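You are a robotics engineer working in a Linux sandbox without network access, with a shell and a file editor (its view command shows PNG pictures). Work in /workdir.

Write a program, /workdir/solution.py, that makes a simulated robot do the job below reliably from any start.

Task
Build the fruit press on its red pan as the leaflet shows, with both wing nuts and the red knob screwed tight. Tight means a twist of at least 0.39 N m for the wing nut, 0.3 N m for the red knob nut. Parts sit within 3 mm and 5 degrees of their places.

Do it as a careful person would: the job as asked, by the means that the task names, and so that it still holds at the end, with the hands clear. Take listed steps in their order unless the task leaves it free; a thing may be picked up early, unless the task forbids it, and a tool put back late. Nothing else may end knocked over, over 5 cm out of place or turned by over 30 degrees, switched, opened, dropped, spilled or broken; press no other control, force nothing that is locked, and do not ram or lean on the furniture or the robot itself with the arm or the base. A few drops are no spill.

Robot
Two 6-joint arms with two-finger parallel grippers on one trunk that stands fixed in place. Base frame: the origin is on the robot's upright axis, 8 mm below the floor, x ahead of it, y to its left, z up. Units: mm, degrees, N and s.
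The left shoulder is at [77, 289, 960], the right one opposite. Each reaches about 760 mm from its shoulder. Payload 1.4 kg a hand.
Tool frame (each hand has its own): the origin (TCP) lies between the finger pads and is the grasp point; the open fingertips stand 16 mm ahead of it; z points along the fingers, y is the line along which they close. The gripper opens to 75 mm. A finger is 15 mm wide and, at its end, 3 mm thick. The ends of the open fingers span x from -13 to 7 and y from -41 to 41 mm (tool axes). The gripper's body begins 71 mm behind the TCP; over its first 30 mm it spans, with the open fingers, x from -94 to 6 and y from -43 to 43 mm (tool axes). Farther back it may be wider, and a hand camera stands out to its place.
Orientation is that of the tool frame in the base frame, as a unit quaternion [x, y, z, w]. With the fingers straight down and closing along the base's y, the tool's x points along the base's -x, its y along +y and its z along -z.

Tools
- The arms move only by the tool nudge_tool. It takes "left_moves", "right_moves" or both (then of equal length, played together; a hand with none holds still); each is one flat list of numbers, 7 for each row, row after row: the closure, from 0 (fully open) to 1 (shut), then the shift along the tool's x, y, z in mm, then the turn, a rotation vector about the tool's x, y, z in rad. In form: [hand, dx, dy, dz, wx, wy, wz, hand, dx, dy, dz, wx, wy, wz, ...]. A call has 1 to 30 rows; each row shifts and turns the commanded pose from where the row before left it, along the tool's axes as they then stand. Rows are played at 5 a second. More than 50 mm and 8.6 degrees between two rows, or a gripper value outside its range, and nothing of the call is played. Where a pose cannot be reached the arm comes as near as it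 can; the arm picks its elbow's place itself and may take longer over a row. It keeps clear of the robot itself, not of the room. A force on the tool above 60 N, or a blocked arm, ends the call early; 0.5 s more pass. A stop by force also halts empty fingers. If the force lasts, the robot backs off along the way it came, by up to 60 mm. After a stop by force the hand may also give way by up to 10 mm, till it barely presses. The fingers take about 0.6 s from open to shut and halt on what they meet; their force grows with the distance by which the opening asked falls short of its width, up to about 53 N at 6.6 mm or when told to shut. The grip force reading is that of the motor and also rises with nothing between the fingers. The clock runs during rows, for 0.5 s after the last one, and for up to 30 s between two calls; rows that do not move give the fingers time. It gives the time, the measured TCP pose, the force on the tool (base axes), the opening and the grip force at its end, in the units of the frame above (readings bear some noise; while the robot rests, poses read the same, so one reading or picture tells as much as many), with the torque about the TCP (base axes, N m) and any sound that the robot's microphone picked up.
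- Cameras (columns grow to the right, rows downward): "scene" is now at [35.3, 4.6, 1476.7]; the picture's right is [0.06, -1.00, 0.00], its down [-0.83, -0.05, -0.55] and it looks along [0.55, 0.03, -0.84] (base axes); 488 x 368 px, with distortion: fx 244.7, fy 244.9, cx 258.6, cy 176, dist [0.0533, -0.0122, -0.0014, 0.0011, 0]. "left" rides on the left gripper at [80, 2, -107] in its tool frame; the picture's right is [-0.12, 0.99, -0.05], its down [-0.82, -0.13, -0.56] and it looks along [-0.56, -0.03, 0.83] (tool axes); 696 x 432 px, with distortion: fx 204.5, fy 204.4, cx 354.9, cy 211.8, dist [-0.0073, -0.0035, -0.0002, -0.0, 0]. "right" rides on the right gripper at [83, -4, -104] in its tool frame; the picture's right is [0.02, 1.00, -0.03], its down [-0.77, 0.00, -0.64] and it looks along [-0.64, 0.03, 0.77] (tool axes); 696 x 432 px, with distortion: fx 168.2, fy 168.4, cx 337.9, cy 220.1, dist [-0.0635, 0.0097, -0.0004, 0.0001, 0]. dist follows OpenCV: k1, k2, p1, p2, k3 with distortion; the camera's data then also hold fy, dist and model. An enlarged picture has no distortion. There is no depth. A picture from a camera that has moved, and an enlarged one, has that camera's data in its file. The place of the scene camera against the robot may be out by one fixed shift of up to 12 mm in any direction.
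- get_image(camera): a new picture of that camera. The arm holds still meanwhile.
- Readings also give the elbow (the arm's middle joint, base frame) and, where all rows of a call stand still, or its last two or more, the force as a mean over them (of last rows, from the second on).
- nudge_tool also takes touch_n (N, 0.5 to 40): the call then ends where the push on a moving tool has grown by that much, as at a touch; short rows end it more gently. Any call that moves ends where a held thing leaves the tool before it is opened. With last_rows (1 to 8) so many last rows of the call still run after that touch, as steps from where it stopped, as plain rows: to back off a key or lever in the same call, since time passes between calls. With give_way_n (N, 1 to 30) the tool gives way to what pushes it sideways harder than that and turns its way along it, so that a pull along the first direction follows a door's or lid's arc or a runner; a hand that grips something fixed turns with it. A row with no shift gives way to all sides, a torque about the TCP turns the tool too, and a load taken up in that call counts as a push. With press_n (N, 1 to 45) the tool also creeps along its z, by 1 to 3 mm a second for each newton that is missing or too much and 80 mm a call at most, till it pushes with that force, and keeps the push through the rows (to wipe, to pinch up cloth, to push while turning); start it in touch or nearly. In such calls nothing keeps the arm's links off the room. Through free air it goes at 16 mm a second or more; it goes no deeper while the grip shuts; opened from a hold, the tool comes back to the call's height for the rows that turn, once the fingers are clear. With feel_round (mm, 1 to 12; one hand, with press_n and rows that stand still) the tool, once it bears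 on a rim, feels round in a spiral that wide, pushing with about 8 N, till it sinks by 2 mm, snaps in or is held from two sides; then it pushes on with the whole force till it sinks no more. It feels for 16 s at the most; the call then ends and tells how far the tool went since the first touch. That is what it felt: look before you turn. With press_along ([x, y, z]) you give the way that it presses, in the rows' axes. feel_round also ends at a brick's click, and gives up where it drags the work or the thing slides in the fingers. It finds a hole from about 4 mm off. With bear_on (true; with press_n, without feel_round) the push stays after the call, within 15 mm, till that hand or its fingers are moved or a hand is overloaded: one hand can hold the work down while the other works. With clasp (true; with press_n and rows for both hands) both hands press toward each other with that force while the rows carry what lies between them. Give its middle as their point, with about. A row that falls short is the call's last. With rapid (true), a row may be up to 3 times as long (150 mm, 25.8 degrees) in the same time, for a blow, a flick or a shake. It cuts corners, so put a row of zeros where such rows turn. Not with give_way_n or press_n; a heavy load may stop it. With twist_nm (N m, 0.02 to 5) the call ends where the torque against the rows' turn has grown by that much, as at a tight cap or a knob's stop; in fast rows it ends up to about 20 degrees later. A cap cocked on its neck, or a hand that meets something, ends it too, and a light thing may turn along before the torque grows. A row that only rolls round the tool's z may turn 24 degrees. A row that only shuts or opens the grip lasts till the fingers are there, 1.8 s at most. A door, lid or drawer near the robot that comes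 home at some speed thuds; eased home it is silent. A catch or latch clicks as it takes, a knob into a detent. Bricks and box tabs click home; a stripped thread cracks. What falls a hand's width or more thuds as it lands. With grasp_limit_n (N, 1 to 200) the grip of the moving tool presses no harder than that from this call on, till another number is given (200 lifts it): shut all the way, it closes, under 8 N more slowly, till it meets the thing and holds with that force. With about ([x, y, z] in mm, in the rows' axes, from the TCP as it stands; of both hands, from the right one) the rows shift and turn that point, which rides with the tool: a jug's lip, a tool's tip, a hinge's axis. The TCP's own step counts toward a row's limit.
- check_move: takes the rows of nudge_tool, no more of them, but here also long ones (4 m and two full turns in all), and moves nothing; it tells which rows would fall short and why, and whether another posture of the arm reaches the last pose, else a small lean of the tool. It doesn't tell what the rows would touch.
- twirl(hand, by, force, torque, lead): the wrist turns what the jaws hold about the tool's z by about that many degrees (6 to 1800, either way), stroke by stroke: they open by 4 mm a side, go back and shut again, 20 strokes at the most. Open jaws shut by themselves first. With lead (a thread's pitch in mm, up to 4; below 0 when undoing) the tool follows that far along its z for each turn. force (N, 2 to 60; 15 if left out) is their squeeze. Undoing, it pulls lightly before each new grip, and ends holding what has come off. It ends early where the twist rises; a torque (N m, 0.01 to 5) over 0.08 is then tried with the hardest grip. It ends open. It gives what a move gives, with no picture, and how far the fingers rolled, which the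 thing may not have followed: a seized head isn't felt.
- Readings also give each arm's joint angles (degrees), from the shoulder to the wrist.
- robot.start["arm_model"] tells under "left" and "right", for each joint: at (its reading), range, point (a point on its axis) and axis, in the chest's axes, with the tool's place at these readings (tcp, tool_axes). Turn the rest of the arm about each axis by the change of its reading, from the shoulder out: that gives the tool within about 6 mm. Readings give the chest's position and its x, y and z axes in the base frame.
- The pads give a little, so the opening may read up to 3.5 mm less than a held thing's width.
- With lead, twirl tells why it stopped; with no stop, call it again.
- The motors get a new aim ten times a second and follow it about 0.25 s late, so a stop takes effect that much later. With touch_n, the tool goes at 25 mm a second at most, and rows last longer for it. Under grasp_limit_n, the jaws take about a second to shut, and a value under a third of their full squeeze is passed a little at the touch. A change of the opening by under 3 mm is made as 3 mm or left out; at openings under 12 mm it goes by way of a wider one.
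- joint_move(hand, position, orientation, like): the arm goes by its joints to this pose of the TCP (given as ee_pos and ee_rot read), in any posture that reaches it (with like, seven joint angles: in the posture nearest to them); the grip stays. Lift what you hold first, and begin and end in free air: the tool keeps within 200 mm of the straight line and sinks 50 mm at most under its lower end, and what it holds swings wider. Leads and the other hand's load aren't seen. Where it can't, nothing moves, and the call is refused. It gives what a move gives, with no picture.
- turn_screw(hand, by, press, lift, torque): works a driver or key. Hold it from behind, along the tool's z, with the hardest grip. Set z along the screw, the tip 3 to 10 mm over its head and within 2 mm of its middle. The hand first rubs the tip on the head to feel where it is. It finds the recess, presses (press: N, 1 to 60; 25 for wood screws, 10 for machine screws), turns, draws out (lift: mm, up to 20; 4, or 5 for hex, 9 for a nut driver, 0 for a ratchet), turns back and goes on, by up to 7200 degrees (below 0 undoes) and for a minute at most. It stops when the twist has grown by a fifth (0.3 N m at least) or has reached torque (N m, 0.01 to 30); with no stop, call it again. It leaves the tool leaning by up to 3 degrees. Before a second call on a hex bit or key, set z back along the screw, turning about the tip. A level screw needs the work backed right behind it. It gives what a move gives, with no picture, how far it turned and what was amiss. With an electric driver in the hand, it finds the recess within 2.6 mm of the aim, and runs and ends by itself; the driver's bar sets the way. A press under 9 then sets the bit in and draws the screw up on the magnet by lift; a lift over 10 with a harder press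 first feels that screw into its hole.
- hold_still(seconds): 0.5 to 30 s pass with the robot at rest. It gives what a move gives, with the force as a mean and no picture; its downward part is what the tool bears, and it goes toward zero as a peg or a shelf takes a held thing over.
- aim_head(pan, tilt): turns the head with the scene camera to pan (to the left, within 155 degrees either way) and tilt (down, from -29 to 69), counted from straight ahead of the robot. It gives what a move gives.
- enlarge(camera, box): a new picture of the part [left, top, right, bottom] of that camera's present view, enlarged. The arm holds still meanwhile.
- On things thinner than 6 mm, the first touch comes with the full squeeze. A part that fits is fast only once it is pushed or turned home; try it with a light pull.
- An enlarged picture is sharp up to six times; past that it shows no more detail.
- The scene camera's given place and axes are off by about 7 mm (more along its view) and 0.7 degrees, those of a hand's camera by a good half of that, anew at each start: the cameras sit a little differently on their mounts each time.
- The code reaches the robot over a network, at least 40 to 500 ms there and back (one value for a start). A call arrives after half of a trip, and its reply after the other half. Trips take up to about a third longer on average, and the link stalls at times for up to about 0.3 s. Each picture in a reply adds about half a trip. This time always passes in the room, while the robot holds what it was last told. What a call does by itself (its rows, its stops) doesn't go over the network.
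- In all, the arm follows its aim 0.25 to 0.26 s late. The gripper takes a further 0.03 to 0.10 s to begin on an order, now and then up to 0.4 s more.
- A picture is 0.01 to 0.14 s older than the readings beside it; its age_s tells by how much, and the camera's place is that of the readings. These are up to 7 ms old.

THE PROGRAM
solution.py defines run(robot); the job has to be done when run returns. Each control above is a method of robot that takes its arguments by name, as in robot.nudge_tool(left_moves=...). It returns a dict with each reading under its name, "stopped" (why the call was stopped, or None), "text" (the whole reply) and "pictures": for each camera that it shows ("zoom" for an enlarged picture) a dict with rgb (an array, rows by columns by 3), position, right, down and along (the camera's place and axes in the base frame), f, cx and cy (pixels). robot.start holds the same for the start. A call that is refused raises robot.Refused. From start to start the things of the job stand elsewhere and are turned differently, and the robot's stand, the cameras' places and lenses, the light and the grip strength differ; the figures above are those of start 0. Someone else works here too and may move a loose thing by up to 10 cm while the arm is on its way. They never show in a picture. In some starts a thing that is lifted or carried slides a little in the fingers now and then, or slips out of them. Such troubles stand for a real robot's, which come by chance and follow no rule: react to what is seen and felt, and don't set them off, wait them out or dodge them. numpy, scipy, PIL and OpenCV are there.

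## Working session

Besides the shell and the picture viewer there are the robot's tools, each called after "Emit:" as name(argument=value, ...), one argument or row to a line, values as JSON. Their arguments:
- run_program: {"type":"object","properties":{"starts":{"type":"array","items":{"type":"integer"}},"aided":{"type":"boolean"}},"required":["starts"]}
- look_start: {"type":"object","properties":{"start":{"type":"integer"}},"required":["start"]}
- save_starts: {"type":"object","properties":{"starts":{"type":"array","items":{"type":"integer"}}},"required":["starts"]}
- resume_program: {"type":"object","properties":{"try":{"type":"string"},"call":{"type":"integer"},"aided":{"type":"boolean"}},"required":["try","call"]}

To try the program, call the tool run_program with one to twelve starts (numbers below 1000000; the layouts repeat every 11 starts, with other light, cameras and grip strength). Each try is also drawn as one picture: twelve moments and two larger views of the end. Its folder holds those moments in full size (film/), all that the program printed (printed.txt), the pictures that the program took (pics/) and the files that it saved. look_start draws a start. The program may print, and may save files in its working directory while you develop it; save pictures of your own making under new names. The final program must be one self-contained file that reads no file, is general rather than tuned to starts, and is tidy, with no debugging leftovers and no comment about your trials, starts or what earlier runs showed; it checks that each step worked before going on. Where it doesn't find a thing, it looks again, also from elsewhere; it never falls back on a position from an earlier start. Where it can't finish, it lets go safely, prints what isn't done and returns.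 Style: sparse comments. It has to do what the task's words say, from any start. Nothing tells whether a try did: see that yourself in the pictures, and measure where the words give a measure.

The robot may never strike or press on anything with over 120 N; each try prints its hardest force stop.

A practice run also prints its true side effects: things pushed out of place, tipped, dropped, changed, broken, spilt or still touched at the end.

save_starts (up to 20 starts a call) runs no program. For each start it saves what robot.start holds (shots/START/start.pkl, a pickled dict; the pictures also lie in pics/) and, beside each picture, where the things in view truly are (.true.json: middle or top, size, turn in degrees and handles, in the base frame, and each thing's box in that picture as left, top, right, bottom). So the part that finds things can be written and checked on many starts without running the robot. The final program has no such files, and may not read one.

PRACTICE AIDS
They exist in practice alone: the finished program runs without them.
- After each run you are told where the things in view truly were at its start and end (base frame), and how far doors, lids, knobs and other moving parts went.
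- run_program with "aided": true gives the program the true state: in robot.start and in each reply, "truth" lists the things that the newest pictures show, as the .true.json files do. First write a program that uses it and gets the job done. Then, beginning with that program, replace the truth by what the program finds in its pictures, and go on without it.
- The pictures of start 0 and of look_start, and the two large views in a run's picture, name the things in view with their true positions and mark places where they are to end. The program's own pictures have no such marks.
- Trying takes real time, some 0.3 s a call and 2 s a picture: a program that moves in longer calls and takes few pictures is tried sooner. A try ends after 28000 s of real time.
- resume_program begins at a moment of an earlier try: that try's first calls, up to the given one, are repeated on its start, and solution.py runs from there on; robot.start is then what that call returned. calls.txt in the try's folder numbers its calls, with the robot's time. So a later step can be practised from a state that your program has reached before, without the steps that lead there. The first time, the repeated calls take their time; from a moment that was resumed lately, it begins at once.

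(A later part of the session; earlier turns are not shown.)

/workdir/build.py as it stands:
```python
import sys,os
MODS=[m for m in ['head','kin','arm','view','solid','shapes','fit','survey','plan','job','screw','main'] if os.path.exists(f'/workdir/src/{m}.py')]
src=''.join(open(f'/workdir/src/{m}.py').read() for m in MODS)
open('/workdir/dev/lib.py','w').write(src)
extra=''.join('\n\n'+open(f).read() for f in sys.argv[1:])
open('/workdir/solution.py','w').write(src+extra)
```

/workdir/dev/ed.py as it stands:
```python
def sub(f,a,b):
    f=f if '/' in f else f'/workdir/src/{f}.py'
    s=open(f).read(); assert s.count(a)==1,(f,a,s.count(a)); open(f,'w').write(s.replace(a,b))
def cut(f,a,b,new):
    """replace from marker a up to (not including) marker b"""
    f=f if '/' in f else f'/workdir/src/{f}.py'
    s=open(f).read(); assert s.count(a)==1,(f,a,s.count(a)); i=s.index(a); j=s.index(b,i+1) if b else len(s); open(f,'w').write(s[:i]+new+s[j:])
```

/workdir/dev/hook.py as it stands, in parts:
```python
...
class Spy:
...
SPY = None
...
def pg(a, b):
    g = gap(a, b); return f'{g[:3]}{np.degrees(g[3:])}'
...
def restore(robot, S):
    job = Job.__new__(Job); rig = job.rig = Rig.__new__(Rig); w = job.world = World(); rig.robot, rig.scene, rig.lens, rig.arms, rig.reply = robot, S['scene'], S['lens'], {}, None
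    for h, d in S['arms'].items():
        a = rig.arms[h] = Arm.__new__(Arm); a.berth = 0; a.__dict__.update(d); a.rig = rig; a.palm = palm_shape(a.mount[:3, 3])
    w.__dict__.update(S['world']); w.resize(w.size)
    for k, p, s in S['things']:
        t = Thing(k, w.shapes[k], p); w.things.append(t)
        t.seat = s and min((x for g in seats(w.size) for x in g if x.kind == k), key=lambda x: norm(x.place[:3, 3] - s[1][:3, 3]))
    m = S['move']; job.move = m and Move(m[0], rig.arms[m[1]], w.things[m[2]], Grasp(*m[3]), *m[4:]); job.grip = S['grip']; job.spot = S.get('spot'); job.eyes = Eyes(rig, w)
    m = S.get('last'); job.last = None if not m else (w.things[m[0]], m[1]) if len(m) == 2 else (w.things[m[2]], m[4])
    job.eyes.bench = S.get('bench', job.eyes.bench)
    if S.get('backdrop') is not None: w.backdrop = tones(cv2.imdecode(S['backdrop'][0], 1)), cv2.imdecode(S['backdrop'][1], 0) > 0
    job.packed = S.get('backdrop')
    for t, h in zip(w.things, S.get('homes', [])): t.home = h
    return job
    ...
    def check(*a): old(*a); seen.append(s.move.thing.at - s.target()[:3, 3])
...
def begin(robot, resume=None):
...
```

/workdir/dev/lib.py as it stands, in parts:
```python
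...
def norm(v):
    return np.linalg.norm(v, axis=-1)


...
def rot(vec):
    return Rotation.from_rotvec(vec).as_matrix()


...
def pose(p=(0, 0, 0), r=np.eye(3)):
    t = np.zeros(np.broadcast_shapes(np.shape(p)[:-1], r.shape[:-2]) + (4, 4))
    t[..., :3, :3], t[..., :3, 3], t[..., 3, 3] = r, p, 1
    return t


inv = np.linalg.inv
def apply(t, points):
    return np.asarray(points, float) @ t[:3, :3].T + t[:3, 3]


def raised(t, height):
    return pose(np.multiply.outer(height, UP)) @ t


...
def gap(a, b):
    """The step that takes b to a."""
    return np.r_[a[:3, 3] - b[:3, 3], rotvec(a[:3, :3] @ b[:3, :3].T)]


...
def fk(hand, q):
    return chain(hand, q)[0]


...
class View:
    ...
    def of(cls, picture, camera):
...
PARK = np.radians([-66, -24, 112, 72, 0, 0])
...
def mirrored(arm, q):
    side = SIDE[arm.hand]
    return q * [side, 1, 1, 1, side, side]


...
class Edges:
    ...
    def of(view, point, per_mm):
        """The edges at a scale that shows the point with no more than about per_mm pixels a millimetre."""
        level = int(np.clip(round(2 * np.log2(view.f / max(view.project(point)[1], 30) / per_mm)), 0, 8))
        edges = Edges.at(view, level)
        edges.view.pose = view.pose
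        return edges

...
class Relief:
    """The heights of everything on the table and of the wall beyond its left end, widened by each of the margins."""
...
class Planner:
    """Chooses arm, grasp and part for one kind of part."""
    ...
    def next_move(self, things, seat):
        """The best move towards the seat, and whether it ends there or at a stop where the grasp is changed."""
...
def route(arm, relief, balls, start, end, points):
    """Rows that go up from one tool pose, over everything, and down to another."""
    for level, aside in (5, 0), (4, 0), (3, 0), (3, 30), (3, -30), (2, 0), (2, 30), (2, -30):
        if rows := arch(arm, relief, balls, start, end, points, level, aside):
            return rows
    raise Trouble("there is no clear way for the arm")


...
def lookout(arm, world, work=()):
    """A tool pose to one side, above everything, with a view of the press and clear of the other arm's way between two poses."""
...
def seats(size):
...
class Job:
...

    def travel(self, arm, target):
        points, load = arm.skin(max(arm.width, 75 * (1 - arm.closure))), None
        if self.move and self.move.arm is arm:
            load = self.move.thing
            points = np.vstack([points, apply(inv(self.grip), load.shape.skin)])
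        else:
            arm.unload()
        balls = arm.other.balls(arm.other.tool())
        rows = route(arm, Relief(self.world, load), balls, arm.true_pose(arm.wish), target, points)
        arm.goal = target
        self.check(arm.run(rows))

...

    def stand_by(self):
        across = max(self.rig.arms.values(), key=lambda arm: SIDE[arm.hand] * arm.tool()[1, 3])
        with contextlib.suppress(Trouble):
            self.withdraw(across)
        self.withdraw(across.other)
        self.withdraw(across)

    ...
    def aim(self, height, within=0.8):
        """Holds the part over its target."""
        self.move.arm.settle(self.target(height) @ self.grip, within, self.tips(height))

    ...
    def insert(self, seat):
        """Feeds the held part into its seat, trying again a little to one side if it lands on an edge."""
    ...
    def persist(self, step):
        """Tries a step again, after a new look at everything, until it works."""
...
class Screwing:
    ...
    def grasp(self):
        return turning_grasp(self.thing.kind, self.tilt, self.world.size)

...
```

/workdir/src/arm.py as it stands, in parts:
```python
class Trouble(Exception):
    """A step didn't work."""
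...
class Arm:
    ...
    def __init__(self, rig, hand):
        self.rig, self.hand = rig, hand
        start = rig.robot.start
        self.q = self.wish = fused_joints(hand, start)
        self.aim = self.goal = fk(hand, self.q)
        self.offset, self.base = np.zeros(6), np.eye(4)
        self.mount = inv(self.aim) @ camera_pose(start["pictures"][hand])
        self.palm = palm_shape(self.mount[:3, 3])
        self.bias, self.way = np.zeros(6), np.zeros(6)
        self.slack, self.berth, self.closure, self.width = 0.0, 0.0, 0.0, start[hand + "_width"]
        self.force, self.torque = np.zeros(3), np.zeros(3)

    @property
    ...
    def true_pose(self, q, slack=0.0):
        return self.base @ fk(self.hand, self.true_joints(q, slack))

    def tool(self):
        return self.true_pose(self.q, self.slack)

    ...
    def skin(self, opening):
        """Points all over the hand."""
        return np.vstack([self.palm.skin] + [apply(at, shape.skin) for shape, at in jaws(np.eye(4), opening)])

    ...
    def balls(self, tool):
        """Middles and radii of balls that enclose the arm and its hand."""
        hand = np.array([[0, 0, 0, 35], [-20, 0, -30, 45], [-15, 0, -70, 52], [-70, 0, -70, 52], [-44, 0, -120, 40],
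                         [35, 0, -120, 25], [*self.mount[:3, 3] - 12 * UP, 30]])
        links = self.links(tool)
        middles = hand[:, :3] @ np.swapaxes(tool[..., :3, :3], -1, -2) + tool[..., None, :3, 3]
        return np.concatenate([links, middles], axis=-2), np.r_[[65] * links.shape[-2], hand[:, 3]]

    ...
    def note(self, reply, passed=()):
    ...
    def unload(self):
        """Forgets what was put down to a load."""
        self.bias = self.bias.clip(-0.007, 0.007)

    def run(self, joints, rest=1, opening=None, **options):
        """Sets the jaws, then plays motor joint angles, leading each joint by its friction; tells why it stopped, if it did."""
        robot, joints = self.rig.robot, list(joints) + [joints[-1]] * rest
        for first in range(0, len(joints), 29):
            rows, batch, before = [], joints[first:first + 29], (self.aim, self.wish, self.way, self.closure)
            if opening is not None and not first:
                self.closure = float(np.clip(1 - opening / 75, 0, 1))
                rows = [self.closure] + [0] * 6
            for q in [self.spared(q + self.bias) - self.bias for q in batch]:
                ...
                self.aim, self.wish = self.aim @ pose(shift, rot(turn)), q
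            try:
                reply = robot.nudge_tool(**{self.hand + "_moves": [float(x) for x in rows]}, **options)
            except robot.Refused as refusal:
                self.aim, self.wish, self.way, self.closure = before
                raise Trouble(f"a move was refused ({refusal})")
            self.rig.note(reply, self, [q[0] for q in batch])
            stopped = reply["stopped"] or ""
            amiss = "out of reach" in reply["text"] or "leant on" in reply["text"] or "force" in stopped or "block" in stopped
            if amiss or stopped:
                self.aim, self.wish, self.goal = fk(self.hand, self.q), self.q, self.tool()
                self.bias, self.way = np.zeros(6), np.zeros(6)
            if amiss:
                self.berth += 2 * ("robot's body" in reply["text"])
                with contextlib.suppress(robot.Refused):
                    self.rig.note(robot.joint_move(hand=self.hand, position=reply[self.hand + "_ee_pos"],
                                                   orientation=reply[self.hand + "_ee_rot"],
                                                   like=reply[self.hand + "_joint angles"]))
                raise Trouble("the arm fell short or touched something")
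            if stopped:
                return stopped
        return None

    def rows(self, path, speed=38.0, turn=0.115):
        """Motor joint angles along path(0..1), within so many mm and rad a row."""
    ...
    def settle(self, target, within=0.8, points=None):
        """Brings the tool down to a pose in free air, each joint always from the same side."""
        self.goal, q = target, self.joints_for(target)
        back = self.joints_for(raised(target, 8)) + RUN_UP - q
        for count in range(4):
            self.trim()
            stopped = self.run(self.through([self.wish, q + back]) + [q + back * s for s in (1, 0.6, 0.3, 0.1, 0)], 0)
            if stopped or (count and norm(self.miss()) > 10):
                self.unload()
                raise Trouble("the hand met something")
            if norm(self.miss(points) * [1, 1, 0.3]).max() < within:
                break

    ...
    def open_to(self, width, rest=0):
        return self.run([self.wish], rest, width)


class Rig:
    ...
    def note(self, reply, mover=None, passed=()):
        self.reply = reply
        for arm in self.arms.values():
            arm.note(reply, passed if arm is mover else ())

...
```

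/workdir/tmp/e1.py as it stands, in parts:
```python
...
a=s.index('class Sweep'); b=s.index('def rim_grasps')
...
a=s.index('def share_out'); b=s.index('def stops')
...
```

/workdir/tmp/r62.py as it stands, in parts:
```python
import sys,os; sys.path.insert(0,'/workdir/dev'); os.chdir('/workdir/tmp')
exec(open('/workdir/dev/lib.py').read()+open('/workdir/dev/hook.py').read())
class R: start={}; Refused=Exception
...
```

```bash
cd /workdir && grep -n "route(" src/*.py && python3 - <<'E'
import sys; sys.path.insert(0,'dev')
from ed import *
sub('arm','''        self.force, self.torque = np.zeros(3), np.zeros(3)
''','''        self.force, self.torque, self.adrift = np.zeros(3), np.zeros(3), False
''')
sub('arm','''    def run(self, joints, rest=1,''','''    def restart(self):
        """Goes on from the pose that is read, as the robot does after a stop, though not from quite the same."""
        self.aim, self.wish, self.goal = fk(self.hand, self.q), self.q, self.tool()
        self.bias, self.way, self.adrift = np.zeros(6), np.zeros(6), True

    def agree(self):
        """Makes the robot go on from the very same pose."""
        robot, angles = self.rig.robot, self.rig.reply[self.hand + "_joint angles"]
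        self.restart()
        with contextlib.suppress(robot.Refused):
            self.rig.note(robot.joint_move(hand=self.hand, position=self.aim[:3, 3].tolist(), like=angles,
                                           orientation=Rotation.from_matrix(self.aim[:3, :3]).as_quat().tolist()))
            self.adrift = False

    def run(self, joints, rest=1,''')
cut('arm','''            amiss = "out of reach"''','''        return None

    def rows''','''            if "out of reach" in reply["text"] or "leant on" in reply["text"] or "force" in stopped or "block" in stopped:
                self.berth += 2 * ("robot's body" in reply["text"])
                self.agree()
                raise Trouble("the arm fell short or touched something")
            if stopped:
                self.restart()
                return stopped
''')
sub('arm','''                self.unload()
                raise Trouble("the hand met something")''','''                self.unload()
                self.adrift = True
                raise Trouble("the hand met something")''')
sub('plan','''    raise Trouble("there is no clear way for the arm")
''','''    return None
''')
sub('plan','''over everything, and down to another."""''','''over everything, and down to another, if there is a way."""''')
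cut('job','''    def travel(self''','''    def stand_by''','''    def travel(self, arm, target, insist=True):
        """Goes over everything to a pose; the other arm is parked if it is idle and bars the way."""
        points, load, other = arm.skin(max(arm.width, 75 * (1 - arm.closure))), None, arm.other
        if self.move and self.move.arm is arm:
            load = self.move.thing
            points = np.vstack([points, apply(inv(self.grip), load.shape.skin)])
        else:
            arm.unload()
        rows = route(arm, Relief(self.world, load), other.balls(other.tool()), arm.true_pose(arm.wish), target, points)
        if rows:
            arm.goal = target
            self.check(arm.run(rows))
        elif insist and other.tool()[2, 3] > self.world.table + 240:
            self.travel(other, other.true_pose(mirrored(other, PARK)), False)
            self.travel(arm, target, False)
        else:
            raise Trouble("there is no clear way for the arm")

    def withdraw(self, arm, work=()):
        if norm(gap(target := lookout(arm, self.world, work), arm.tool())[:3]) > 30:
            self.travel(arm, target)
            arm.open_to(75)
        if arm.adrift:
            arm.agree()

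''')
sub('/workdir/dev/hook.py','a.berth = 0;','a.berth = 0; a.adrift = False;')
E
cat > tmp/t20.py <<'E'
def run(robot):
    job=begin(robot); w=job.world
    job.persist(job.survey); job.stand_by()
    L,R=job.rig.arms.values(); h=w.of('handle')[0]
    P=Planner(job.rig,w,'handle'); seat=seats(w.size)[8][0]
    m,d=P.next_move([h],seat); a=m.arm; tool=raised(m.source@m.grasp.approach,60)
    def go(tag):
        job.travel(a,tool); print(tag,a.hand,pg(a.goal,a.tool()),'other',a.other.tool()[:3,3]); job.stand_by(); print('  back',pg(a.goal,a.tool()),a.adrift)
    go('plain')
    a.aim=a.aim@pose([4,0,2],rot([0,0.01,0.025])); a.adrift=True
    go('adrift'); go('after')
    a.agree(); print(SPY.last['text'][:200]); go('again')
E
python3 build.py dev/hook.py tmp/t20.py; diff src_bak3/arm.py src/arm.py
```

```text
src/job.py:169:        rows = route(arm, Relief(self.world, load), balls, arm.true_pose(arm.wish), target, points)
src/plan.py:420:def route(arm, relief, balls, start, end, points):
65c65
<         self.force, self.torque = np.zeros(3), np.zeros(3)
---
>         self.force, self.torque, self.adrift = np.zeros(3), np.zeros(3), False
154a155,168
>     def restart(self):
>         """Goes on from the pose that is read, as the robot does after a stop, though not from quite the same."""
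>         self.aim, self.wish, self.goal = fk(self.hand, self.q), self.q, self.tool()
>         self.bias, self.way, self.adrift = np.zeros(6), np.zeros(6), True
> 
>     def agree(self):
>         """Makes the robot go on from the very same pose."""
>         robot, angles = self.rig.robot, self.rig.reply[self.hand + "_joint angles"]
>         self.restart()
>         with contextlib.suppress(robot.Refused):
>             self.rig.note(robot.joint_move(hand=self.hand, position=self.aim[:3, 3].tolist(), like=angles,
>                                            orientation=Rotation.from_matrix(self.aim[:3, :3]).as_quat().tolist()))
>             self.adrift = False
> 
176,180c190
<             amiss = "out of reach" in reply["text"] or "leant on" in reply["text"] or "force" in stopped or "block" in stopped
<             if amiss or stopped:
<                 self.aim, self.wish, self.goal = fk(self.hand, self.q), self.q, self.tool()
<                 self.bias, self.way = np.zeros(6), np.zeros(6)
<             if amiss:
---
>             if "out of reach" in reply["text"] or "leant on" in reply["text"] or "force" in stopped or "block" in stopped:
182,185c192
<                 with contextlib.suppress(robot.Refused):
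<                     self.rig.note(robot.joint_move(hand=self.hand, position=reply[self.hand + "_ee_pos"],
<                                                    orientation=reply[self.hand + "_ee_rot"],
<                                                    like=reply[self.hand + "_joint angles"]))
---
>                 self.agree()
187a195
>                 self.restart()
231a240
>                 self.adrift = True
```

Emit:
run_program(
  starts=[62],
  aided=true,
)

```text
start 62: the program crashed; ended at 169 s after 69 calls; force stops 0; side effects: none; picture: runs/049_start62/film.png
truly, at the start (base frame, mm): press pan middle [550.0, 119.0, 835.0], turned -76.0 degrees; foot ring middle [373.0, 418.0, 757.0], turned -84.0 degrees; oak stave middle [556.0, -102.0, 795.0], turned -99.0 degrees; oak stave middle [491.0, -241.0, 795.0], turned -30.0 degrees; oak stave middle [570.0, -233.0, 795.0], turned 84.0 degrees; oak stave middle [565.0, -290.0, 795.0], turned 85.0 degrees; oak stave middle [741.0, -123.0, 791.0], turned -58.0 degrees; oak stave middle [686.0, -314.0, 791.0], turned 76.0 degrees; oak stave middle [760.0, -290.0, 791.0], turned 81.0 degrees; oak stave middle [596.0, -327.0, 795.0], turned 3.0 degrees; long sleeve middle [553.0, -189.0, 779.0], turned 164.0 degrees; short sleeve middle [521.0, -115.0, 769.0], turned -68.0 degrees; long sleeve middle [514.0, -149.0, 779.0], turned 12.0 degrees; short sleeve middle [491.0, -298.0, 769.0], turned -76.0 degrees; top hoop middle [526.0, 436.0, 757.0], turned 135.0 degrees; press plate middle [449.0, -119.0, 811.0], turned 30.0 degrees
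truly, at the end (base frame, mm): press pan middle [550.0, 119.0, 835.0], turned -76.0 degrees; foot ring middle [373.0, 418.0, 757.0], turned -84.0 degrees; oak stave middle [556.0, -102.0, 795.0], turned -99.0 degrees; oak stave middle [491.0, -241.0, 795.0], turned -30.0 degrees; oak stave middle [570.0, -233.0, 795.0], turned 84.0 degrees; oak stave middle [565.0, -290.0, 795.0], turned 85.0 degrees; oak stave middle [741.0, -123.0, 791.0], turned -58.0 degrees; oak stave middle [686.0, -314.0, 791.0], turned 76.0 degrees; oak stave middle [760.0, -290.0, 791.0], turned 81.0 degrees; oak stave middle [596.0, -327.0, 795.0], turned 3.0 degrees; long sleeve middle [553.0, -189.0, 779.0], turned 164.0 degrees; short sleeve middle [521.0, -115.0, 769.0], turned -68.0 degrees; long sleeve middle [514.0, -149.0, 779.0], turned 12.0 degrees; short sleeve middle [491.0, -298.0, 769.0], turned -76.0 degrees; top hoop middle [526.0, 436.0, 757.0], turned 135.0 degrees; press plate middle [449.0, -119.0, 811.0], turned 30.0 degrees
plain left [ 1.9 -0.  -0.2][ 0.  -0.2 -0.2] other [ 340.  -263.9 1048.6]
  back [ 2.1  1.1 -0.3][-0.   0.   0.3] False
69 the arm fell short or touched something
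Traceback (most recent call last):
  File "solution.py", line 2806, in run
    go('adrift'); go('after')
    ~~^^^^^^^^^^
  File "solution.py", line 2803, in go
    job.travel(a,tool); print(tag,a.hand,pg(a.goal,a.tool()),'other',a.other.tool()[:3,3]); job.stand_by(); print('  back',pg(a.goal,a.tool()),a.adrift)
    ~~~~~~~~~~^^^^^^^^
  File "solution.py", line 2166, in travel
    self.check(arm.run(rows))
               ~~~~~~~^^^^^^
  File "solution.py", line 339, in run
    raise Trouble("the arm fell short or touched something")
<run_path>.Trouble: the arm fell short or touched something
```

```bash
cd /workdir && cat runs/049_start62/log.txt | cut -c1-400; tail -12 runs/049_start62/calls.txt
```

```text
  60   100   175 survey size 1.012 21
  60   100   175 STATE 60 surveyed
  64   146   193 MOVE handle [ 414.2 -236.5  744.6] left direct cost 0.8 tilt 38 w 8.3 short 0.0
  68   168   204   !! nudge_tool None ['left hand out of reach, approached as far as the arm can: row 28 (row 28: the arm would meet the other arm; short by 15.0 mm and 0.0 degrees)']
  69   168   205 TROUBLE the arm fell short or touched something [74.9, 74.9] ['_run_module_as_main', '_run_code', '<module>', 'run', 'go', 'travel', 'run']
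58 102.6 s enlarge
59 102.9 s enlarge
60 103.2 s enlarge
61 137.9 s nudge_tool
62 139.0 s nudge_tool
63 145.1 s nudge_tool
64 146.2 s nudge_tool
65 153.2 s nudge_tool
66 159.9 s nudge_tool
67 161.0 s nudge_tool
68 167.6 s nudge_tool
69 168.5 s joint_move
```

```bash
cd /workdir && cat > tmp/t20.py <<'E'
def run(robot):
    job=begin(robot); w=job.world
    job.stand_by()
    L,R=job.rig.arms.values(); h=w.of('handle')[0]
    P=Planner(job.rig,w,'handle'); seat=seats(w.size)[8][0]
    m,d=P.next_move([h],seat); a=m.arm; tool=raised(m.source@m.grasp.approach,60)
    def go(tag):
        job.travel(a.other,a.other.true_pose(mirrored(a.other,PARK)),False)
        job.travel(a,tool); print(tag,a.hand,pg(a.goal,a.tool()),'other',a.other.tool()[:3,3]); job.stand_by(); print('  back',pg(a.goal,a.tool()),a.adrift)
    go('plain')
    a.aim=a.aim@pose([4,0,2],rot([0,0.01,0.025])); a.adrift=True
    go('adrift'); go('after')
    a.agree(); go('again')
    job.travel(a,a.true_pose(mirrored(a,PARK)),False); print(pg(a.goal,a.tool()),a.tool()[:3,3],a.force); job.stand_by()
E
python3 build.py dev/hook.py tmp/t20.py
```

```text
(no output)
```

Emit:
resume_program(
  try="049_start62",
  call=60,
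  aided=true,
)

```text
start 62: the program crashed; ended at 160 s after 15 calls; force stops 0; side effects: none; picture: runs/050_start62/film.png
truly, at the start (base frame, mm): press pan middle [550.0, 119.0, 835.0], turned -76.0 degrees; foot ring middle [373.0, 418.0, 757.0], turned -84.0 degrees; oak stave middle [556.0, -102.0, 795.0], turned -99.0 degrees; oak stave middle [491.0, -241.0, 795.0], turned -30.0 degrees; oak stave middle [570.0, -233.0, 795.0], turned 84.0 degrees; oak stave middle [565.0, -290.0, 795.0], turned 85.0 degrees; oak stave middle [741.0, -123.0, 791.0], turned -58.0 degrees; oak stave middle [686.0, -314.0, 791.0], turned 76.0 degrees; oak stave middle [760.0, -290.0, 791.0], turned 81.0 degrees; oak stave middle [596.0, -327.0, 795.0], turned 3.0 degrees; long sleeve middle [553.0, -189.0, 779.0], turned 164.0 degrees; short sleeve middle [521.0, -115.0, 769.0], turned -68.0 degrees; long sleeve middle [514.0, -149.0, 779.0], turned 12.0 degrees; short sleeve middle [491.0, -298.0, 769.0], turned -76.0 degrees; top hoop middle [526.0, 436.0, 757.0], turned 135.0 degrees; press plate middle [449.0, -119.0, 811.0], turned 30.0 degrees
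truly, at the end (base frame, mm): press pan middle [550.0, 119.0, 835.0], turned -76.0 degrees; foot ring middle [373.0, 418.0, 757.0], turned -84.0 degrees; oak stave middle [556.0, -102.0, 795.0], turned -99.0 degrees; oak stave middle [491.0, -241.0, 795.0], turned -30.0 degrees; oak stave middle [570.0, -233.0, 795.0], turned 84.0 degrees; oak stave middle [565.0, -290.0, 795.0], turned 85.0 degrees; oak stave middle [741.0, -123.0, 791.0], turned -58.0 degrees; oak stave middle [686.0, -314.0, 791.0], turned 76.0 degrees; oak stave middle [760.0, -290.0, 791.0], turned 81.0 degrees; oak stave middle [596.0, -327.0, 795.0], turned 3.0 degrees; long sleeve middle [553.0, -189.0, 779.0], turned 164.0 degrees; short sleeve middle [521.0, -115.0, 769.0], turned -68.0 degrees; long sleeve middle [514.0, -149.0, 779.0], turned 12.0 degrees; short sleeve middle [491.0, -298.0, 769.0], turned -76.0 degrees; top hoop middle [526.0, 436.0, 757.0], turned 135.0 degrees; press plate middle [449.0, -119.0, 811.0], turned 30.0 degrees
state 60 0.00219070519852238
plain left [ 3.4 -1.1  2.5][-0.3 -0.1 -0.3] other [ 127.4 -480.2 1020.6]
  back [ 1.2 -0.6  1.7][ 0.2 -0.   0.2] False
75 the arm fell short or touched something
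Traceback (most recent call last):
  File "solution.py", line 2807, in run
    go('adrift'); go('after')
    ~~^^^^^^^^^^
  File "solution.py", line 2804, in go
    job.travel(a,tool); print(tag,a.hand,pg(a.goal,a.tool()),'other',a.other.tool()[:3,3]); job.stand_by(); print('  back',pg(a.goal,a.tool()),a.adrift)
    ~~~~~~~~~~^^^^^^^^
  File "solution.py", line 2166, in travel
    self.check(arm.run(rows))
               ~~~~~~~^^^^^^
  File "solution.py", line 339, in run
    raise Trouble("the arm fell short or touched something")
<run_path>.Trouble: the arm fell short or touched something
```

```bash
cd /workdir && cat runs/050_start62/log.txt | cut -c1-400; tail -16 runs/050_start62/calls.txt
```

```text
  64   118    73 MOVE handle [ 414.2 -236.5  744.6] left direct cost 0.8 tilt 38 w 8.3 short 0.0
  74   158    96   !! nudge_tool None ["left hand out of reach, approached as far as the arm can: row 22 (row 22: the arm can't take that pose from this posture; short by 12.0 mm and 0.0 degrees)"]
  75   159    96 TROUBLE the arm fell short or touched something [74.9, 74.9] ['_run_module_as_main', '_run_code', '<module>', 'run', 'go', 'travel', 'run']
60 103.2 s enlarge
61 109.5 s nudge_tool
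62 110.6 s nudge_tool
63 116.6 s nudge_tool
64 117.6 s nudge_tool
65 123.8 s nudge_tool
66 130.4 s nudge_tool
67 131.5 s nudge_tool
68 138.1 s nudge_tool
69 139.2 s nudge_tool
70 140.3 s nudge_tool
71 146.3 s nudge_tool
72 147.4 s nudge_tool
73 153.4 s nudge_tool
74 158.5 s nudge_tool
75 159.4 s joint_move
```

View /workdir/runs/050_start62/film.png

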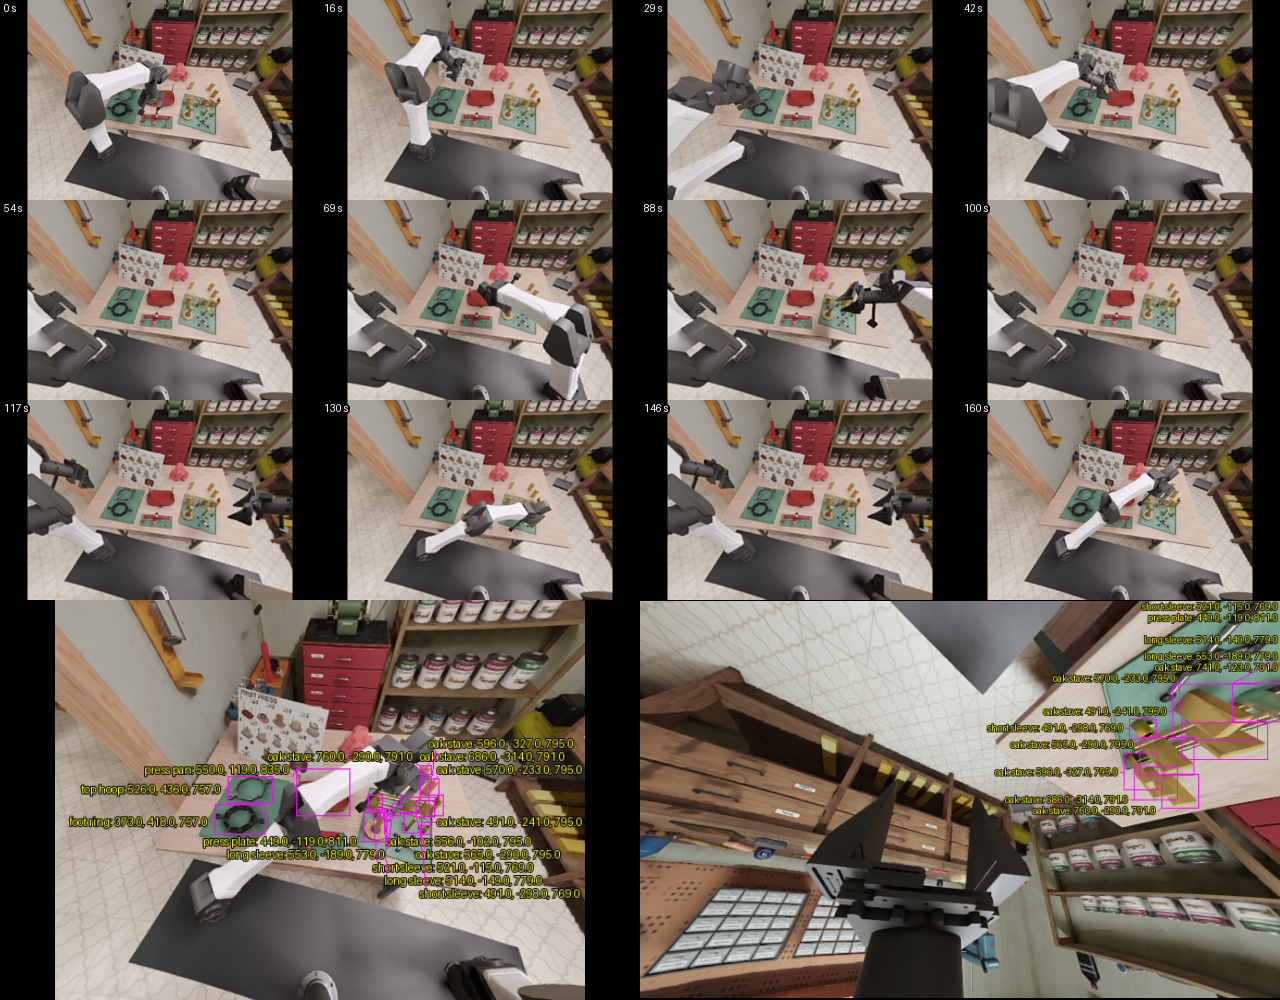

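```bash
cd /workdir && python3 - <<'E'
import sys; sys.path.insert(0,'dev')
from ed import *
sub('/workdir/tmp/t20.py',"    go('adrift'); go('after')\n    a.agree(); go('again')\n","    a.open_to(75); print('off',pg(a.goal,a.tool())); job.withdraw(a); go('after')\n    a.agree(); go('again')\n")
E
python3 build.py dev/hook.py tmp/t20.py
```

```text
(no output)
```

Emit:
resume_program(
  try="049_start62",
  call=60,
  aided=true,
)

```text
start 62: the program ran to its end; ended at 220 s after 34 calls; force stops 0; side effects: none; picture: runs/051_start62/film.png
truly, at the start (base frame, mm): press pan middle [550.0, 119.0, 835.0], turned -76.0 degrees; foot ring middle [373.0, 418.0, 757.0], turned -84.0 degrees; oak stave middle [556.0, -102.0, 795.0], turned -99.0 degrees; oak stave middle [491.0, -241.0, 795.0], turned -30.0 degrees; oak stave middle [570.0, -233.0, 795.0], turned 84.0 degrees; oak stave middle [565.0, -290.0, 795.0], turned 85.0 degrees; oak stave middle [741.0, -123.0, 791.0], turned -58.0 degrees; oak stave middle [686.0, -314.0, 791.0], turned 76.0 degrees; oak stave middle [760.0, -290.0, 791.0], turned 81.0 degrees; oak stave middle [596.0, -327.0, 795.0], turned 3.0 degrees; long sleeve middle [553.0, -189.0, 779.0], turned 164.0 degrees; short sleeve middle [521.0, -115.0, 769.0], turned -68.0 degrees; long sleeve middle [514.0, -149.0, 779.0], turned 12.0 degrees; short sleeve middle [491.0, -298.0, 769.0], turned -76.0 degrees; top hoop middle [526.0, 436.0, 757.0], turned 135.0 degrees; press plate middle [449.0, -119.0, 811.0], turned 30.0 degrees
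truly, at the end (base frame, mm): press pan middle [550.0, 119.0, 835.0], turned -76.0 degrees; foot ring middle [373.0, 418.0, 757.0], turned -84.0 degrees; oak stave middle [556.0, -102.0, 795.0], turned -99.0 degrees; oak stave middle [491.0, -241.0, 795.0], turned -30.0 degrees; oak stave middle [570.0, -233.0, 795.0], turned 84.0 degrees; oak stave middle [565.0, -290.0, 795.0], turned 85.0 degrees; oak stave middle [741.0, -123.0, 791.0], turned -58.0 degrees; oak stave middle [686.0, -314.0, 791.0], turned 76.0 degrees; oak stave middle [760.0, -290.0, 791.0], turned 81.0 degrees; oak stave middle [596.0, -327.0, 795.0], turned 3.0 degrees; long sleeve middle [553.0, -189.0, 779.0], turned 164.0 degrees; short sleeve middle [521.0, -115.0, 769.0], turned -68.0 degrees; long sleeve middle [514.0, -149.0, 779.0], turned 12.0 degrees; short sleeve middle [491.0, -298.0, 769.0], turned -76.0 degrees; top hoop middle [526.0, 436.0, 757.0], turned 135.0 degrees; press plate middle [449.0, -119.0, 811.0], turned 30.0 degrees
state 60 0.00219070519852238
plain left [ 3.2 -0.5  1.7][ 0.  -0.  -0.2] other [ 126.9 -479.8 1019.8]
  back [ 1.4 -0.3  1.6][-0.  -0.   0.2] False
off [ 1.   1.  -2.5][ 0.8 -0.  -0.7]
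after left [ 0.2  1.2 -2.1][ 0.1 -0.1 -0.2] other [ 128.9 -479.2 1019.9]
  back [ 0.3 -0.2 -0.1][-0.1  0.1  0.3] False
again left [ 1.4 -1.9  2.5][ 0.1 -0.2 -0.2] other [ 128.9 -479.1 1019.9]
  back [ 1.2 -0.9  1.3][-0.1 -0.1  0.1] False
[ 1.   0.2 -0.7][-0.  -0.   0.2] [ 132.9  473.6 1022.5] [ 0.   0.  -0.7]
```

```bash
cd /workdir && python3 - <<'E'
import sys; sys.path.insert(0,'dev')
from ed import *
sub('job','''            arm.open_to(75)
        if arm.adrift:
            arm.agree()
''','''            arm.open_to(75)
''')
sub('job','''            self.check(arm.run(rows))
        elif''','''            self.check(arm.run(rows))
            if arm.adrift:
                arm.agree()
        elif''')
E
python3 build.py && cp solution.py tmp/sol_052.py && python3 -B -c "import solution" && awk 'length>130' solution.py | wc -l
```

```text
0
```

Emit:
run_program(
  starts=[64,65,66,67,68,69,73],
  aided=false,
)

```text
start 64: the program ran to its end; ended at 2400 s after 1106 calls; force stops 0; side effects: none; picture: runs/052_start64/film.png
truly, at the start (base frame, mm): press pan middle [483.0, 151.0, 839.0], turned -87.0 degrees; foot ring middle [305.0, 425.0, 762.0], turned 98.0 degrees; oak stave middle [508.0, -241.0, 800.0], turned 72.0 degrees; oak stave middle [420.0, -255.0, 800.0], turned 10.0 degrees; oak stave middle [504.0, -174.0, 800.0], turned -66.0 degrees; oak stave middle [482.0, -278.0, 800.0], turned 93.0 degrees; oak stave middle [623.0, -73.0, 795.0], turned -163.0 degrees; oak stave middle [618.0, -262.0, 795.0], turned 84.0 degrees; oak stave middle [721.0, -65.0, 795.0], turned -24.0 degrees; oak stave middle [516.0, -300.0, 800.0], turned -82.0 degrees; long sleeve middle [445.0, -195.0, 784.0], turned -141.0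 degrees; short sleeve middle [401.0, -103.0, 775.0], turned 126.0 degrees; long sleeve middle [409.0, -152.0, 784.0], turned 56.0 degrees; short sleeve middle [406.0, -292.0, 775.0], turned 53.0 degrees; top hoop middle [464.0, 441.0, 762.0], turned -49.0 degrees; press plate middle [314.0, -135.0, 815.0], turned -152.0 degrees
truly, at the end (base frame, mm): press pan middle [481.0, 149.0, 839.0], turned -89.0 degrees; foot ring middle [490.0, 149.0, 774.0], turned 91.0 degrees; oak stave middle [489.0, 201.0, 816.0], turned 2.0 degrees; oak stave middle [439.0, 149.0, 816.0], turned 91.0 degrees; oak stave middle [491.0, 97.0, 816.0], turned 1.0 degrees; oak stave middle [527.0, 112.0, 816.0], turned 46.0 degrees; oak stave middle [454.0, 112.0, 816.0], turned 135.0 degrees; oak stave middle [542.0, 150.0, 816.0], turned 91.0 degrees; oak stave middle [527.0, 186.0, 816.0], turned -44.0 degrees; oak stave middle [453.0, 186.0, 816.0], turned 46.0 degrees; long sleeve middle [489.0, 238.0, 807.0], turned -119.0 degrees; short sleeve middle [491.0, 61.0, 875.0], turned 83.0 degrees; long sleeve middle [490.0, 61.0, 807.0], turned 177.0 degrees; short sleeve middle [489.0, 237.0, 875.0], turned 40.0 degrees; top hoop middle [489.0, 149.0, 845.0], turned -89.0 degrees; press plate middle [491.0, 149.0, 827.0], turned 166.0 degrees
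The nut is tight at 0.78 N m.
The nut is tight at 0.70 N m.
The knob is tight at 0.56 N m.

start 65: the program ran to its end; ended at 2548 s after 1291 calls; force stops 0; side effects: none; picture: runs/052_start65/film.png
truly, at the start (base frame, mm): press pan middle [553.0, 130.0, 840.0], turned -95.0 degrees; foot ring middle [361.0, 424.0, 763.0], turned 126.0 degrees; oak stave middle [511.0, -114.0, 801.0], turned 107.0 degrees; oak stave middle [538.0, -163.0, 801.0], turned 89.0 degrees; oak stave middle [556.0, -210.0, 801.0], turned 79.0 degrees; oak stave middle [674.0, -202.0, 796.0], turned -71.0 degrees; oak stave middle [795.0, -175.0, 796.0], turned -165.0 degrees; oak stave middle [695.0, -124.0, 796.0], turned -147.0 degrees; oak stave middle [611.0, -164.0, 801.0], turned 96.0 degrees; oak stave middle [731.0, -282.0, 796.0], turned -68.0 degrees; long sleeve middle [488.0, -264.0, 785.0], turned -58.0 degrees; short sleeve middle [466.0, -115.0, 775.0], turned 72.0 degrees; long sleeve middle [497.0, -78.0, 785.0], turned 161.0 degrees; short sleeve middle [514.0, -210.0, 775.0], turned 54.0 degrees; top hoop middle [522.0, 441.0, 763.0], turned -130.0 degrees; press plate middle [370.0, -118.0, 817.0], turned -118.0 degrees
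truly, at the end (base frame, mm): press pan middle [551.0, 129.0, 840.0], turned -96.0 degrees; foot ring middle [560.0, 128.0, 775.0], turned 84.0 degrees; oak stave middle [601.0, 162.0, 817.0], turned 129.0 degrees; oak stave middle [593.0, 88.0, 817.0], turned 40.0 degrees; oak stave middle [613.0, 123.0, 817.0], turned 84.0 degrees; oak stave middle [519.0, 95.0, 817.0], turned -50.0 degrees; oak stave middle [527.0, 169.0, 817.0], turned -141.0 degrees; oak stave middle [554.0, 77.0, 817.0], turned 175.0 degrees; oak stave middle [565.0, 181.0, 817.0], turned 174.0 degrees; oak stave middle [508.0, 134.0, 817.0], turned -95.0 degrees; long sleeve middle [551.0, 40.0, 808.0], turned -54.0 degrees; short sleeve middle [551.0, 40.0, 876.0], turned -8.0 degrees; long sleeve middle [569.0, 217.0, 808.0], turned 115.0 degrees; short sleeve middle [570.0, 217.0, 876.0], turned 46.0 degrees; top hoop middle [560.0, 129.0, 847.0], turned -96.0 degrees; press plate middle [560.0, 128.0, 829.0], turned -127.0 degrees
The nut is tight at 0.66 N m.
The nut is tight at 0.73 N m.
The knob is tight at 0.53 N m.

start 66: the program ran to its end; ended at 2224 s after 1174 calls; force stops 0; side effects: none; picture: runs/052_start66/film.png
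truly, at the start (base frame, mm): press pan middle [570.0, 83.0, 839.0], turned -96.0 degrees; foot ring middle [574.0, 381.0, 762.0], turned -129.0 degrees; oak stave middle [499.0, -147.0, 800.0], turned -137.0 degrees; oak stave middle [573.0, -178.0, 800.0], turned -81.0 degrees; oak stave middle [472.0, -121.0, 800.0], turned 86.0 degrees; oak stave middle [688.0, -291.0, 795.0], turned 127.0 degrees; oak stave middle [663.0, -112.0, 795.0], turned 3.0 degrees; oak stave middle [727.0, -131.0, 795.0], turned -101.0 degrees; oak stave middle [772.0, -175.0, 795.0], turned 62.0 degrees; oak stave middle [678.0, -192.0, 795.0], turned 173.0 degrees; long sleeve middle [522.0, -255.0, 783.0], turned 155.0 degrees; short sleeve middle [468.0, -259.0, 774.0], turned -105.0 degrees; long sleeve middle [487.0, -203.0, 783.0], turned -140.0 degrees; short sleeve middle [477.0, -321.0, 774.0], turned -8.0 degrees; top hoop middle [414.0, 365.0, 762.0], turned -92.0 degrees; press plate middle [408.0, -158.0, 815.0], turned 114.0 degrees
truly, at the end (base frame, mm): press pan middle [570.0, 83.0, 839.0], turned -97.0 degrees; foot ring middle [578.0, 82.0, 773.0], turned -97.0 degrees; oak stave middle [611.0, 41.0, 815.0], turned -142.0 degrees; oak stave middle [619.0, 115.0, 815.0], turned -53.0 degrees; oak stave middle [631.0, 76.0, 815.0], turned 83.0 degrees; oak stave middle [572.0, 31.0, 815.0], turned 173.0 degrees; oak stave middle [584.0, 134.0, 815.0], turned -7.0 degrees; oak stave middle [547.0, 123.0, 815.0], turned 38.0 degrees; oak stave middle [538.0, 49.0, 815.0], turned -52.0 degrees; oak stave middle [527.0, 88.0, 815.0], turned -97.0 degrees; long sleeve middle [568.0, -6.0, 806.0], turned 163.0 degrees; short sleeve middle [568.0, -6.0, 874.0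], turned -81.0 degrees; long sleeve middle [589.0, 170.0, 806.0], turned -125.0 degrees; short sleeve middle [589.0, 169.0, 874.0], turned -141.0 degrees; top hoop middle [579.0, 82.0, 845.0], turned -97.0 degrees; press plate middle [578.0, 82.0, 827.0], turned 163.0 degrees
The nut is tight at 0.70 N m.
The nut is tight at 0.68 N m.
The knob is tight at 0.57 N m.

start 67: the program ran to its end; ended at 2088 s after 943 calls; force stops 0; side effects: none; picture: runs/052_start67/film.png
truly, at the start (base frame, mm): press pan middle [388.0, -153.0, 843.0], turned -96.0 degrees; foot ring middle [273.0, 156.0, 763.0], turned 109.0 degrees; oak stave middle [315.0, -414.0, 802.0], turned 111.0 degrees; oak stave middle [347.0, -454.0, 802.0], turned 88.0 degrees; oak stave middle [375.0, -408.0, 802.0], turned -84.0 degrees; oak stave middle [473.0, -420.0, 797.0], turned 176.0 degrees; oak stave middle [505.0, -385.0, 797.0], turned -22.0 degrees; oak stave middle [489.0, -494.0, 797.0], turned -38.0 degrees; oak stave middle [561.0, -546.0, 797.0], turned 179.0 degrees; oak stave middle [399.0, -572.0, 802.0], turned 88.0 degrees; long sleeve middle [268.0, -537.0, 785.0], turned -71.0 degrees; short sleeve middle [273.0, -384.0, 776.0], turned 15.0 degrees; long sleeve middle [270.0, -469.0, 785.0], turned -151.0 degrees; short sleeve middle [283.0, -568.0, 776.0], turned -139.0 degrees; top hoop middle [433.0, 137.0, 763.0], turned -67.0 degrees; press plate middle [207.0, -411.0, 818.0], turned 163.0 degrees
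truly, at the end (base frame, mm): press pan middle [387.0, -153.0, 843.0], turned -96.0 degrees; foot ring middle [396.0, -154.0, 775.0], turned 84.0 degrees; oak stave middle [450.0, -159.0, 819.0], turned -96.0 degrees; oak stave middle [354.0, -188.0, 819.0], turned 129.0 degrees; oak stave middle [430.0, -196.0, 819.0], turned 39.0 degrees; oak stave middle [439.0, -121.0, 819.0], turned 129.0 degrees; oak stave middle [403.0, -99.0, 819.0], turned -6.0 degrees; oak stave middle [343.0, -148.0, 819.0], turned 84.0 degrees; oak stave middle [363.0, -111.0, 819.0], turned -141.0 degrees; oak stave middle [390.0, -208.0, 819.0], turned 173.0 degrees; long sleeve middle [406.0, -63.0, 810.0], turned 0.0 degrees; short sleeve middle [407.0, -62.0, 880.0], turned 153.0 degrees; long sleeve middle [386.0, -246.0, 809.0], turned 75.0 degrees; short sleeve middle [386.0, -245.0, 880.0], turned 153.0 degrees; top hoop middle [396.0, -154.0, 850.0], turned -96.0 degrees; press plate middle [396.0, -154.0, 831.0], turned 145.0 degrees
The nut is tight at 0.65 N m.
The press is not finished, as no arm can bring a nut to its place. Not done: nut, handle, knob.

start 68: the program ran to its end; ended at 2415 s after 1207 calls; force stops 0; side effects: none; picture: runs/052_start68/film.png
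truly, at the start (base frame, mm): press pan middle [496.0, -108.0, 824.0], turned -77.0 degrees; foot ring middle [344.0, 139.0, 746.0], turned 85.0 degrees; oak stave middle [543.0, -373.0, 784.0], turned -70.0 degrees; oak stave middle [422.0, -390.0, 784.0], turned 102.0 degrees; oak stave middle [478.0, -370.0, 784.0], turned 29.0 degrees; oak stave middle [500.0, -514.0, 784.0], turned 85.0 degrees; oak stave middle [655.0, -417.0, 779.0], turned 28.0 degrees; oak stave middle [639.0, -356.0, 779.0], turned 123.0 degrees; oak stave middle [644.0, -535.0, 779.0], turned 29.0 degrees; oak stave middle [674.0, -484.0, 779.0], turned 143.0 degrees; long sleeve middle [442.0, -355.0, 768.0], turned -18.0 degrees; short sleeve middle [492.0, -421.0, 758.0], turned 5.0 degrees; long sleeve middle [431.0, -312.0, 768.0], turned 76.0 degrees; short sleeve middle [458.0, -520.0, 758.0], turned 92.0 degrees; top hoop middle [517.0, 145.0, 746.0], turned 74.0 degrees; press plate middle [365.0, -344.0, 800.0], turned -75.0 degrees
truly, at the end (base frame, mm): press pan middle [496.0, -108.0, 824.0], turned -77.0 degrees; foot ring middle [504.0, -105.0, 758.0], turned 103.0 degrees; oak stave middle [475.0, -150.0, 800.0], turned -32.0 degrees; oak stave middle [533.0, -60.0, 800.0], turned 148.0 degrees; oak stave middle [555.0, -93.0, 800.0], turned 103.0 degrees; oak stave middle [548.0, -134.0, 800.0], turned -122.0 degrees; oak stave middle [452.0, -117.0, 800.0], turned 102.0 degrees; oak stave middle [493.0, -53.0, 800.0], turned -167.0 degrees; oak stave middle [515.0, -157.0, 800.0], turned 13.0 degrees; oak stave middle [459.0, -77.0, 800.0], turned -123.0 degrees; long sleeve middle [484.0, -19.0, 791.0], turned -126.0 degrees; short sleeve middle [523.0,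 -193.0, 860.0], turned 67.0 degrees; long sleeve middle [523.0, -193.0, 791.0], turned -171.0 degrees; short sleeve middle [485.0, -18.0, 860.0], turned 98.0 degrees; top hoop middle [504.0, -106.0, 830.0], turned 103.0 degrees; press plate middle [504.0, -105.0, 812.0], turned -53.0 degrees
The nut is tight at 0.65 N m.
The nut is tight at 0.58 N m.
The knob is tight at 0.51 N m.

start 69: the program ran to its end; ended at 2285 s after 1230 calls; force stops 0; side effects: none; picture: runs/052_start69/film.png
truly, at the start (base frame, mm): press pan middle [559.0, 142.0, 829.0], turned -69.0 degrees; foot ring middle [379.0, 401.0, 747.0], turned -42.0 degrees; oak stave middle [534.0, -119.0, 787.0], turned 96.0 degrees; oak stave middle [540.0, -178.0, 787.0], turned 96.0 degrees; oak stave middle [573.0, -228.0, 787.0], turned 97.0 degrees; oak stave middle [584.0, -323.0, 787.0], turned 139.0 degrees; oak stave middle [779.0, -256.0, 782.0], turned 6.0 degrees; oak stave middle [685.0, -169.0, 782.0], turned -108.0 degrees; oak stave middle [711.0, -230.0, 782.0], turned 133.0 degrees; oak stave middle [678.0, -96.0, 782.0], turned 93.0 degrees; long sleeve middle [456.0, -234.0, 770.0], turned 76.0 degrees; short sleeve middle [453.0, -127.0, 760.0], turned -156.0 degrees; long sleeve middle [460.0, -195.0, 770.0], turned 178.0 degrees; short sleeve middle [507.0, -290.0, 760.0], turned -54.0 degrees; top hoop middle [540.0, 424.0, 747.0], turned 136.0 degrees; press plate middle [375.0, -158.0, 804.0], turned -167.0 degrees
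truly, at the end (base frame, mm): press pan middle [556.0, 139.0, 829.0], turned -72.0 degrees; foot ring middle [566.0, 142.0, 759.0], turned -72.0 degrees; oak stave middle [616.0, 116.0, 804.0], turned 63.0 degrees; oak stave middle [549.0, 195.0, 804.0], turned -162.0 degrees; oak stave middle [591.0, 192.0, 804.0], turned 153.0 degrees; oak stave middle [619.0, 159.0, 804.0], turned 109.0 degrees; oak stave middle [583.0, 89.0, 804.0], turned 18.0 degrees; oak stave middle [540.0, 92.0, 804.0], turned -26.0 degrees; oak stave middle [516.0, 167.0, 804.0], turned -117.0 degrees; oak stave middle [513.0, 124.0, 804.0], turned 108.0 degrees; long sleeve middle [594.0, 51.0, 795.0], turned 85.0 degrees; short sleeve middle [595.0, 52.0, 868.0], turned -104.0 degrees; long sleeve middle [536.0, 232.0, 795.0], turned -119.0 degrees; short sleeve middle [536.0, 232.0, 868.0], turned 88.0 degrees; top hoop middle [565.0, 142.0, 836.0], turned 108.0 degrees; press plate middle [564.0, 142.0, 817.0], turned -112.0 degrees
The nut is tight at 0.68 N m.
The nut is tight at 0.67 N m.
The knob is tight at 0.52 N m.

start 73: the program ran to its end; ended at 2329 s after 1158 calls; force stops 0; side effects: none; picture: runs/052_start73/film.png
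truly, at the start (base frame, mm): press pan middle [550.0, 119.0, 835.0], turned -76.0 degrees; foot ring middle [373.0, 418.0, 757.0], turned -84.0 degrees; oak stave middle [556.0, -102.0, 795.0], turned -99.0 degrees; oak stave middle [491.0, -241.0, 795.0], turned -30.0 degrees; oak stave middle [570.0, -233.0, 795.0], turned 84.0 degrees; oak stave middle [565.0, -290.0, 795.0], turned 85.0 degrees; oak stave middle [741.0, -123.0, 791.0], turned -58.0 degrees; oak stave middle [686.0, -314.0, 791.0], turned 76.0 degrees; oak stave middle [760.0, -290.0, 791.0], turned 81.0 degrees; oak stave middle [595.0, -327.0, 795.0], turned 4.0 degrees; long sleeve middle [553.0, -189.0, 779.0], turned 164.0 degrees; short sleeve middle [521.0, -115.0, 769.0], turned -68.0 degrees; long sleeve middle [514.0, -149.0, 779.0], turned 12.0 degrees; short sleeve middle [491.0, -298.0, 769.0], turned -76.0 degrees; top hoop middle [526.0, 436.0, 757.0], turned 135.0 degrees; press plate middle [449.0, -119.0, 811.0], turned 30.0 degrees
truly, at the end (base frame, mm): press pan middle [549.0, 119.0, 835.0], turned -77.0 degrees; foot ring middle [557.0, 121.0, 769.0], turned -77.0 degrees; oak stave middle [602.0, 92.0, 811.0], turned -123.0 degrees; oak stave middle [545.0, 173.0, 811.0], turned 13.0 degrees; oak stave middle [569.0, 70.0, 811.0], turned 13.0 degrees; oak stave middle [585.0, 166.0, 811.0], turned 148.0 degrees; oak stave middle [512.0, 150.0, 811.0], turned 57.0 degrees; oak stave middle [528.0, 77.0, 811.0], turned 148.0 degrees; oak stave middle [505.0, 109.0, 811.0], turned 103.0 degrees; oak stave middle [608.0, 133.0, 811.0], turned -76.0 degrees; long sleeve middle [538.0, 209.0, 802.0], turned 139.0 degrees; short sleeve middle [577.0, 33.0, 871.0],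 turned -117.0 degrees; long sleeve middle [577.0, 33.0, 802.0], turned -28.0 degrees; short sleeve middle [538.0, 208.0, 871.0], turned -48.0 degrees; top hoop middle [558.0, 121.0, 842.0], turned 103.0 degrees; press plate middle [556.0, 121.0, 823.0], turned 49.0 degrees
The nut is tight at 0.67 N m.
The nut is tight at 0.81 N m.
The knob is tight at 0.51 N m.
```

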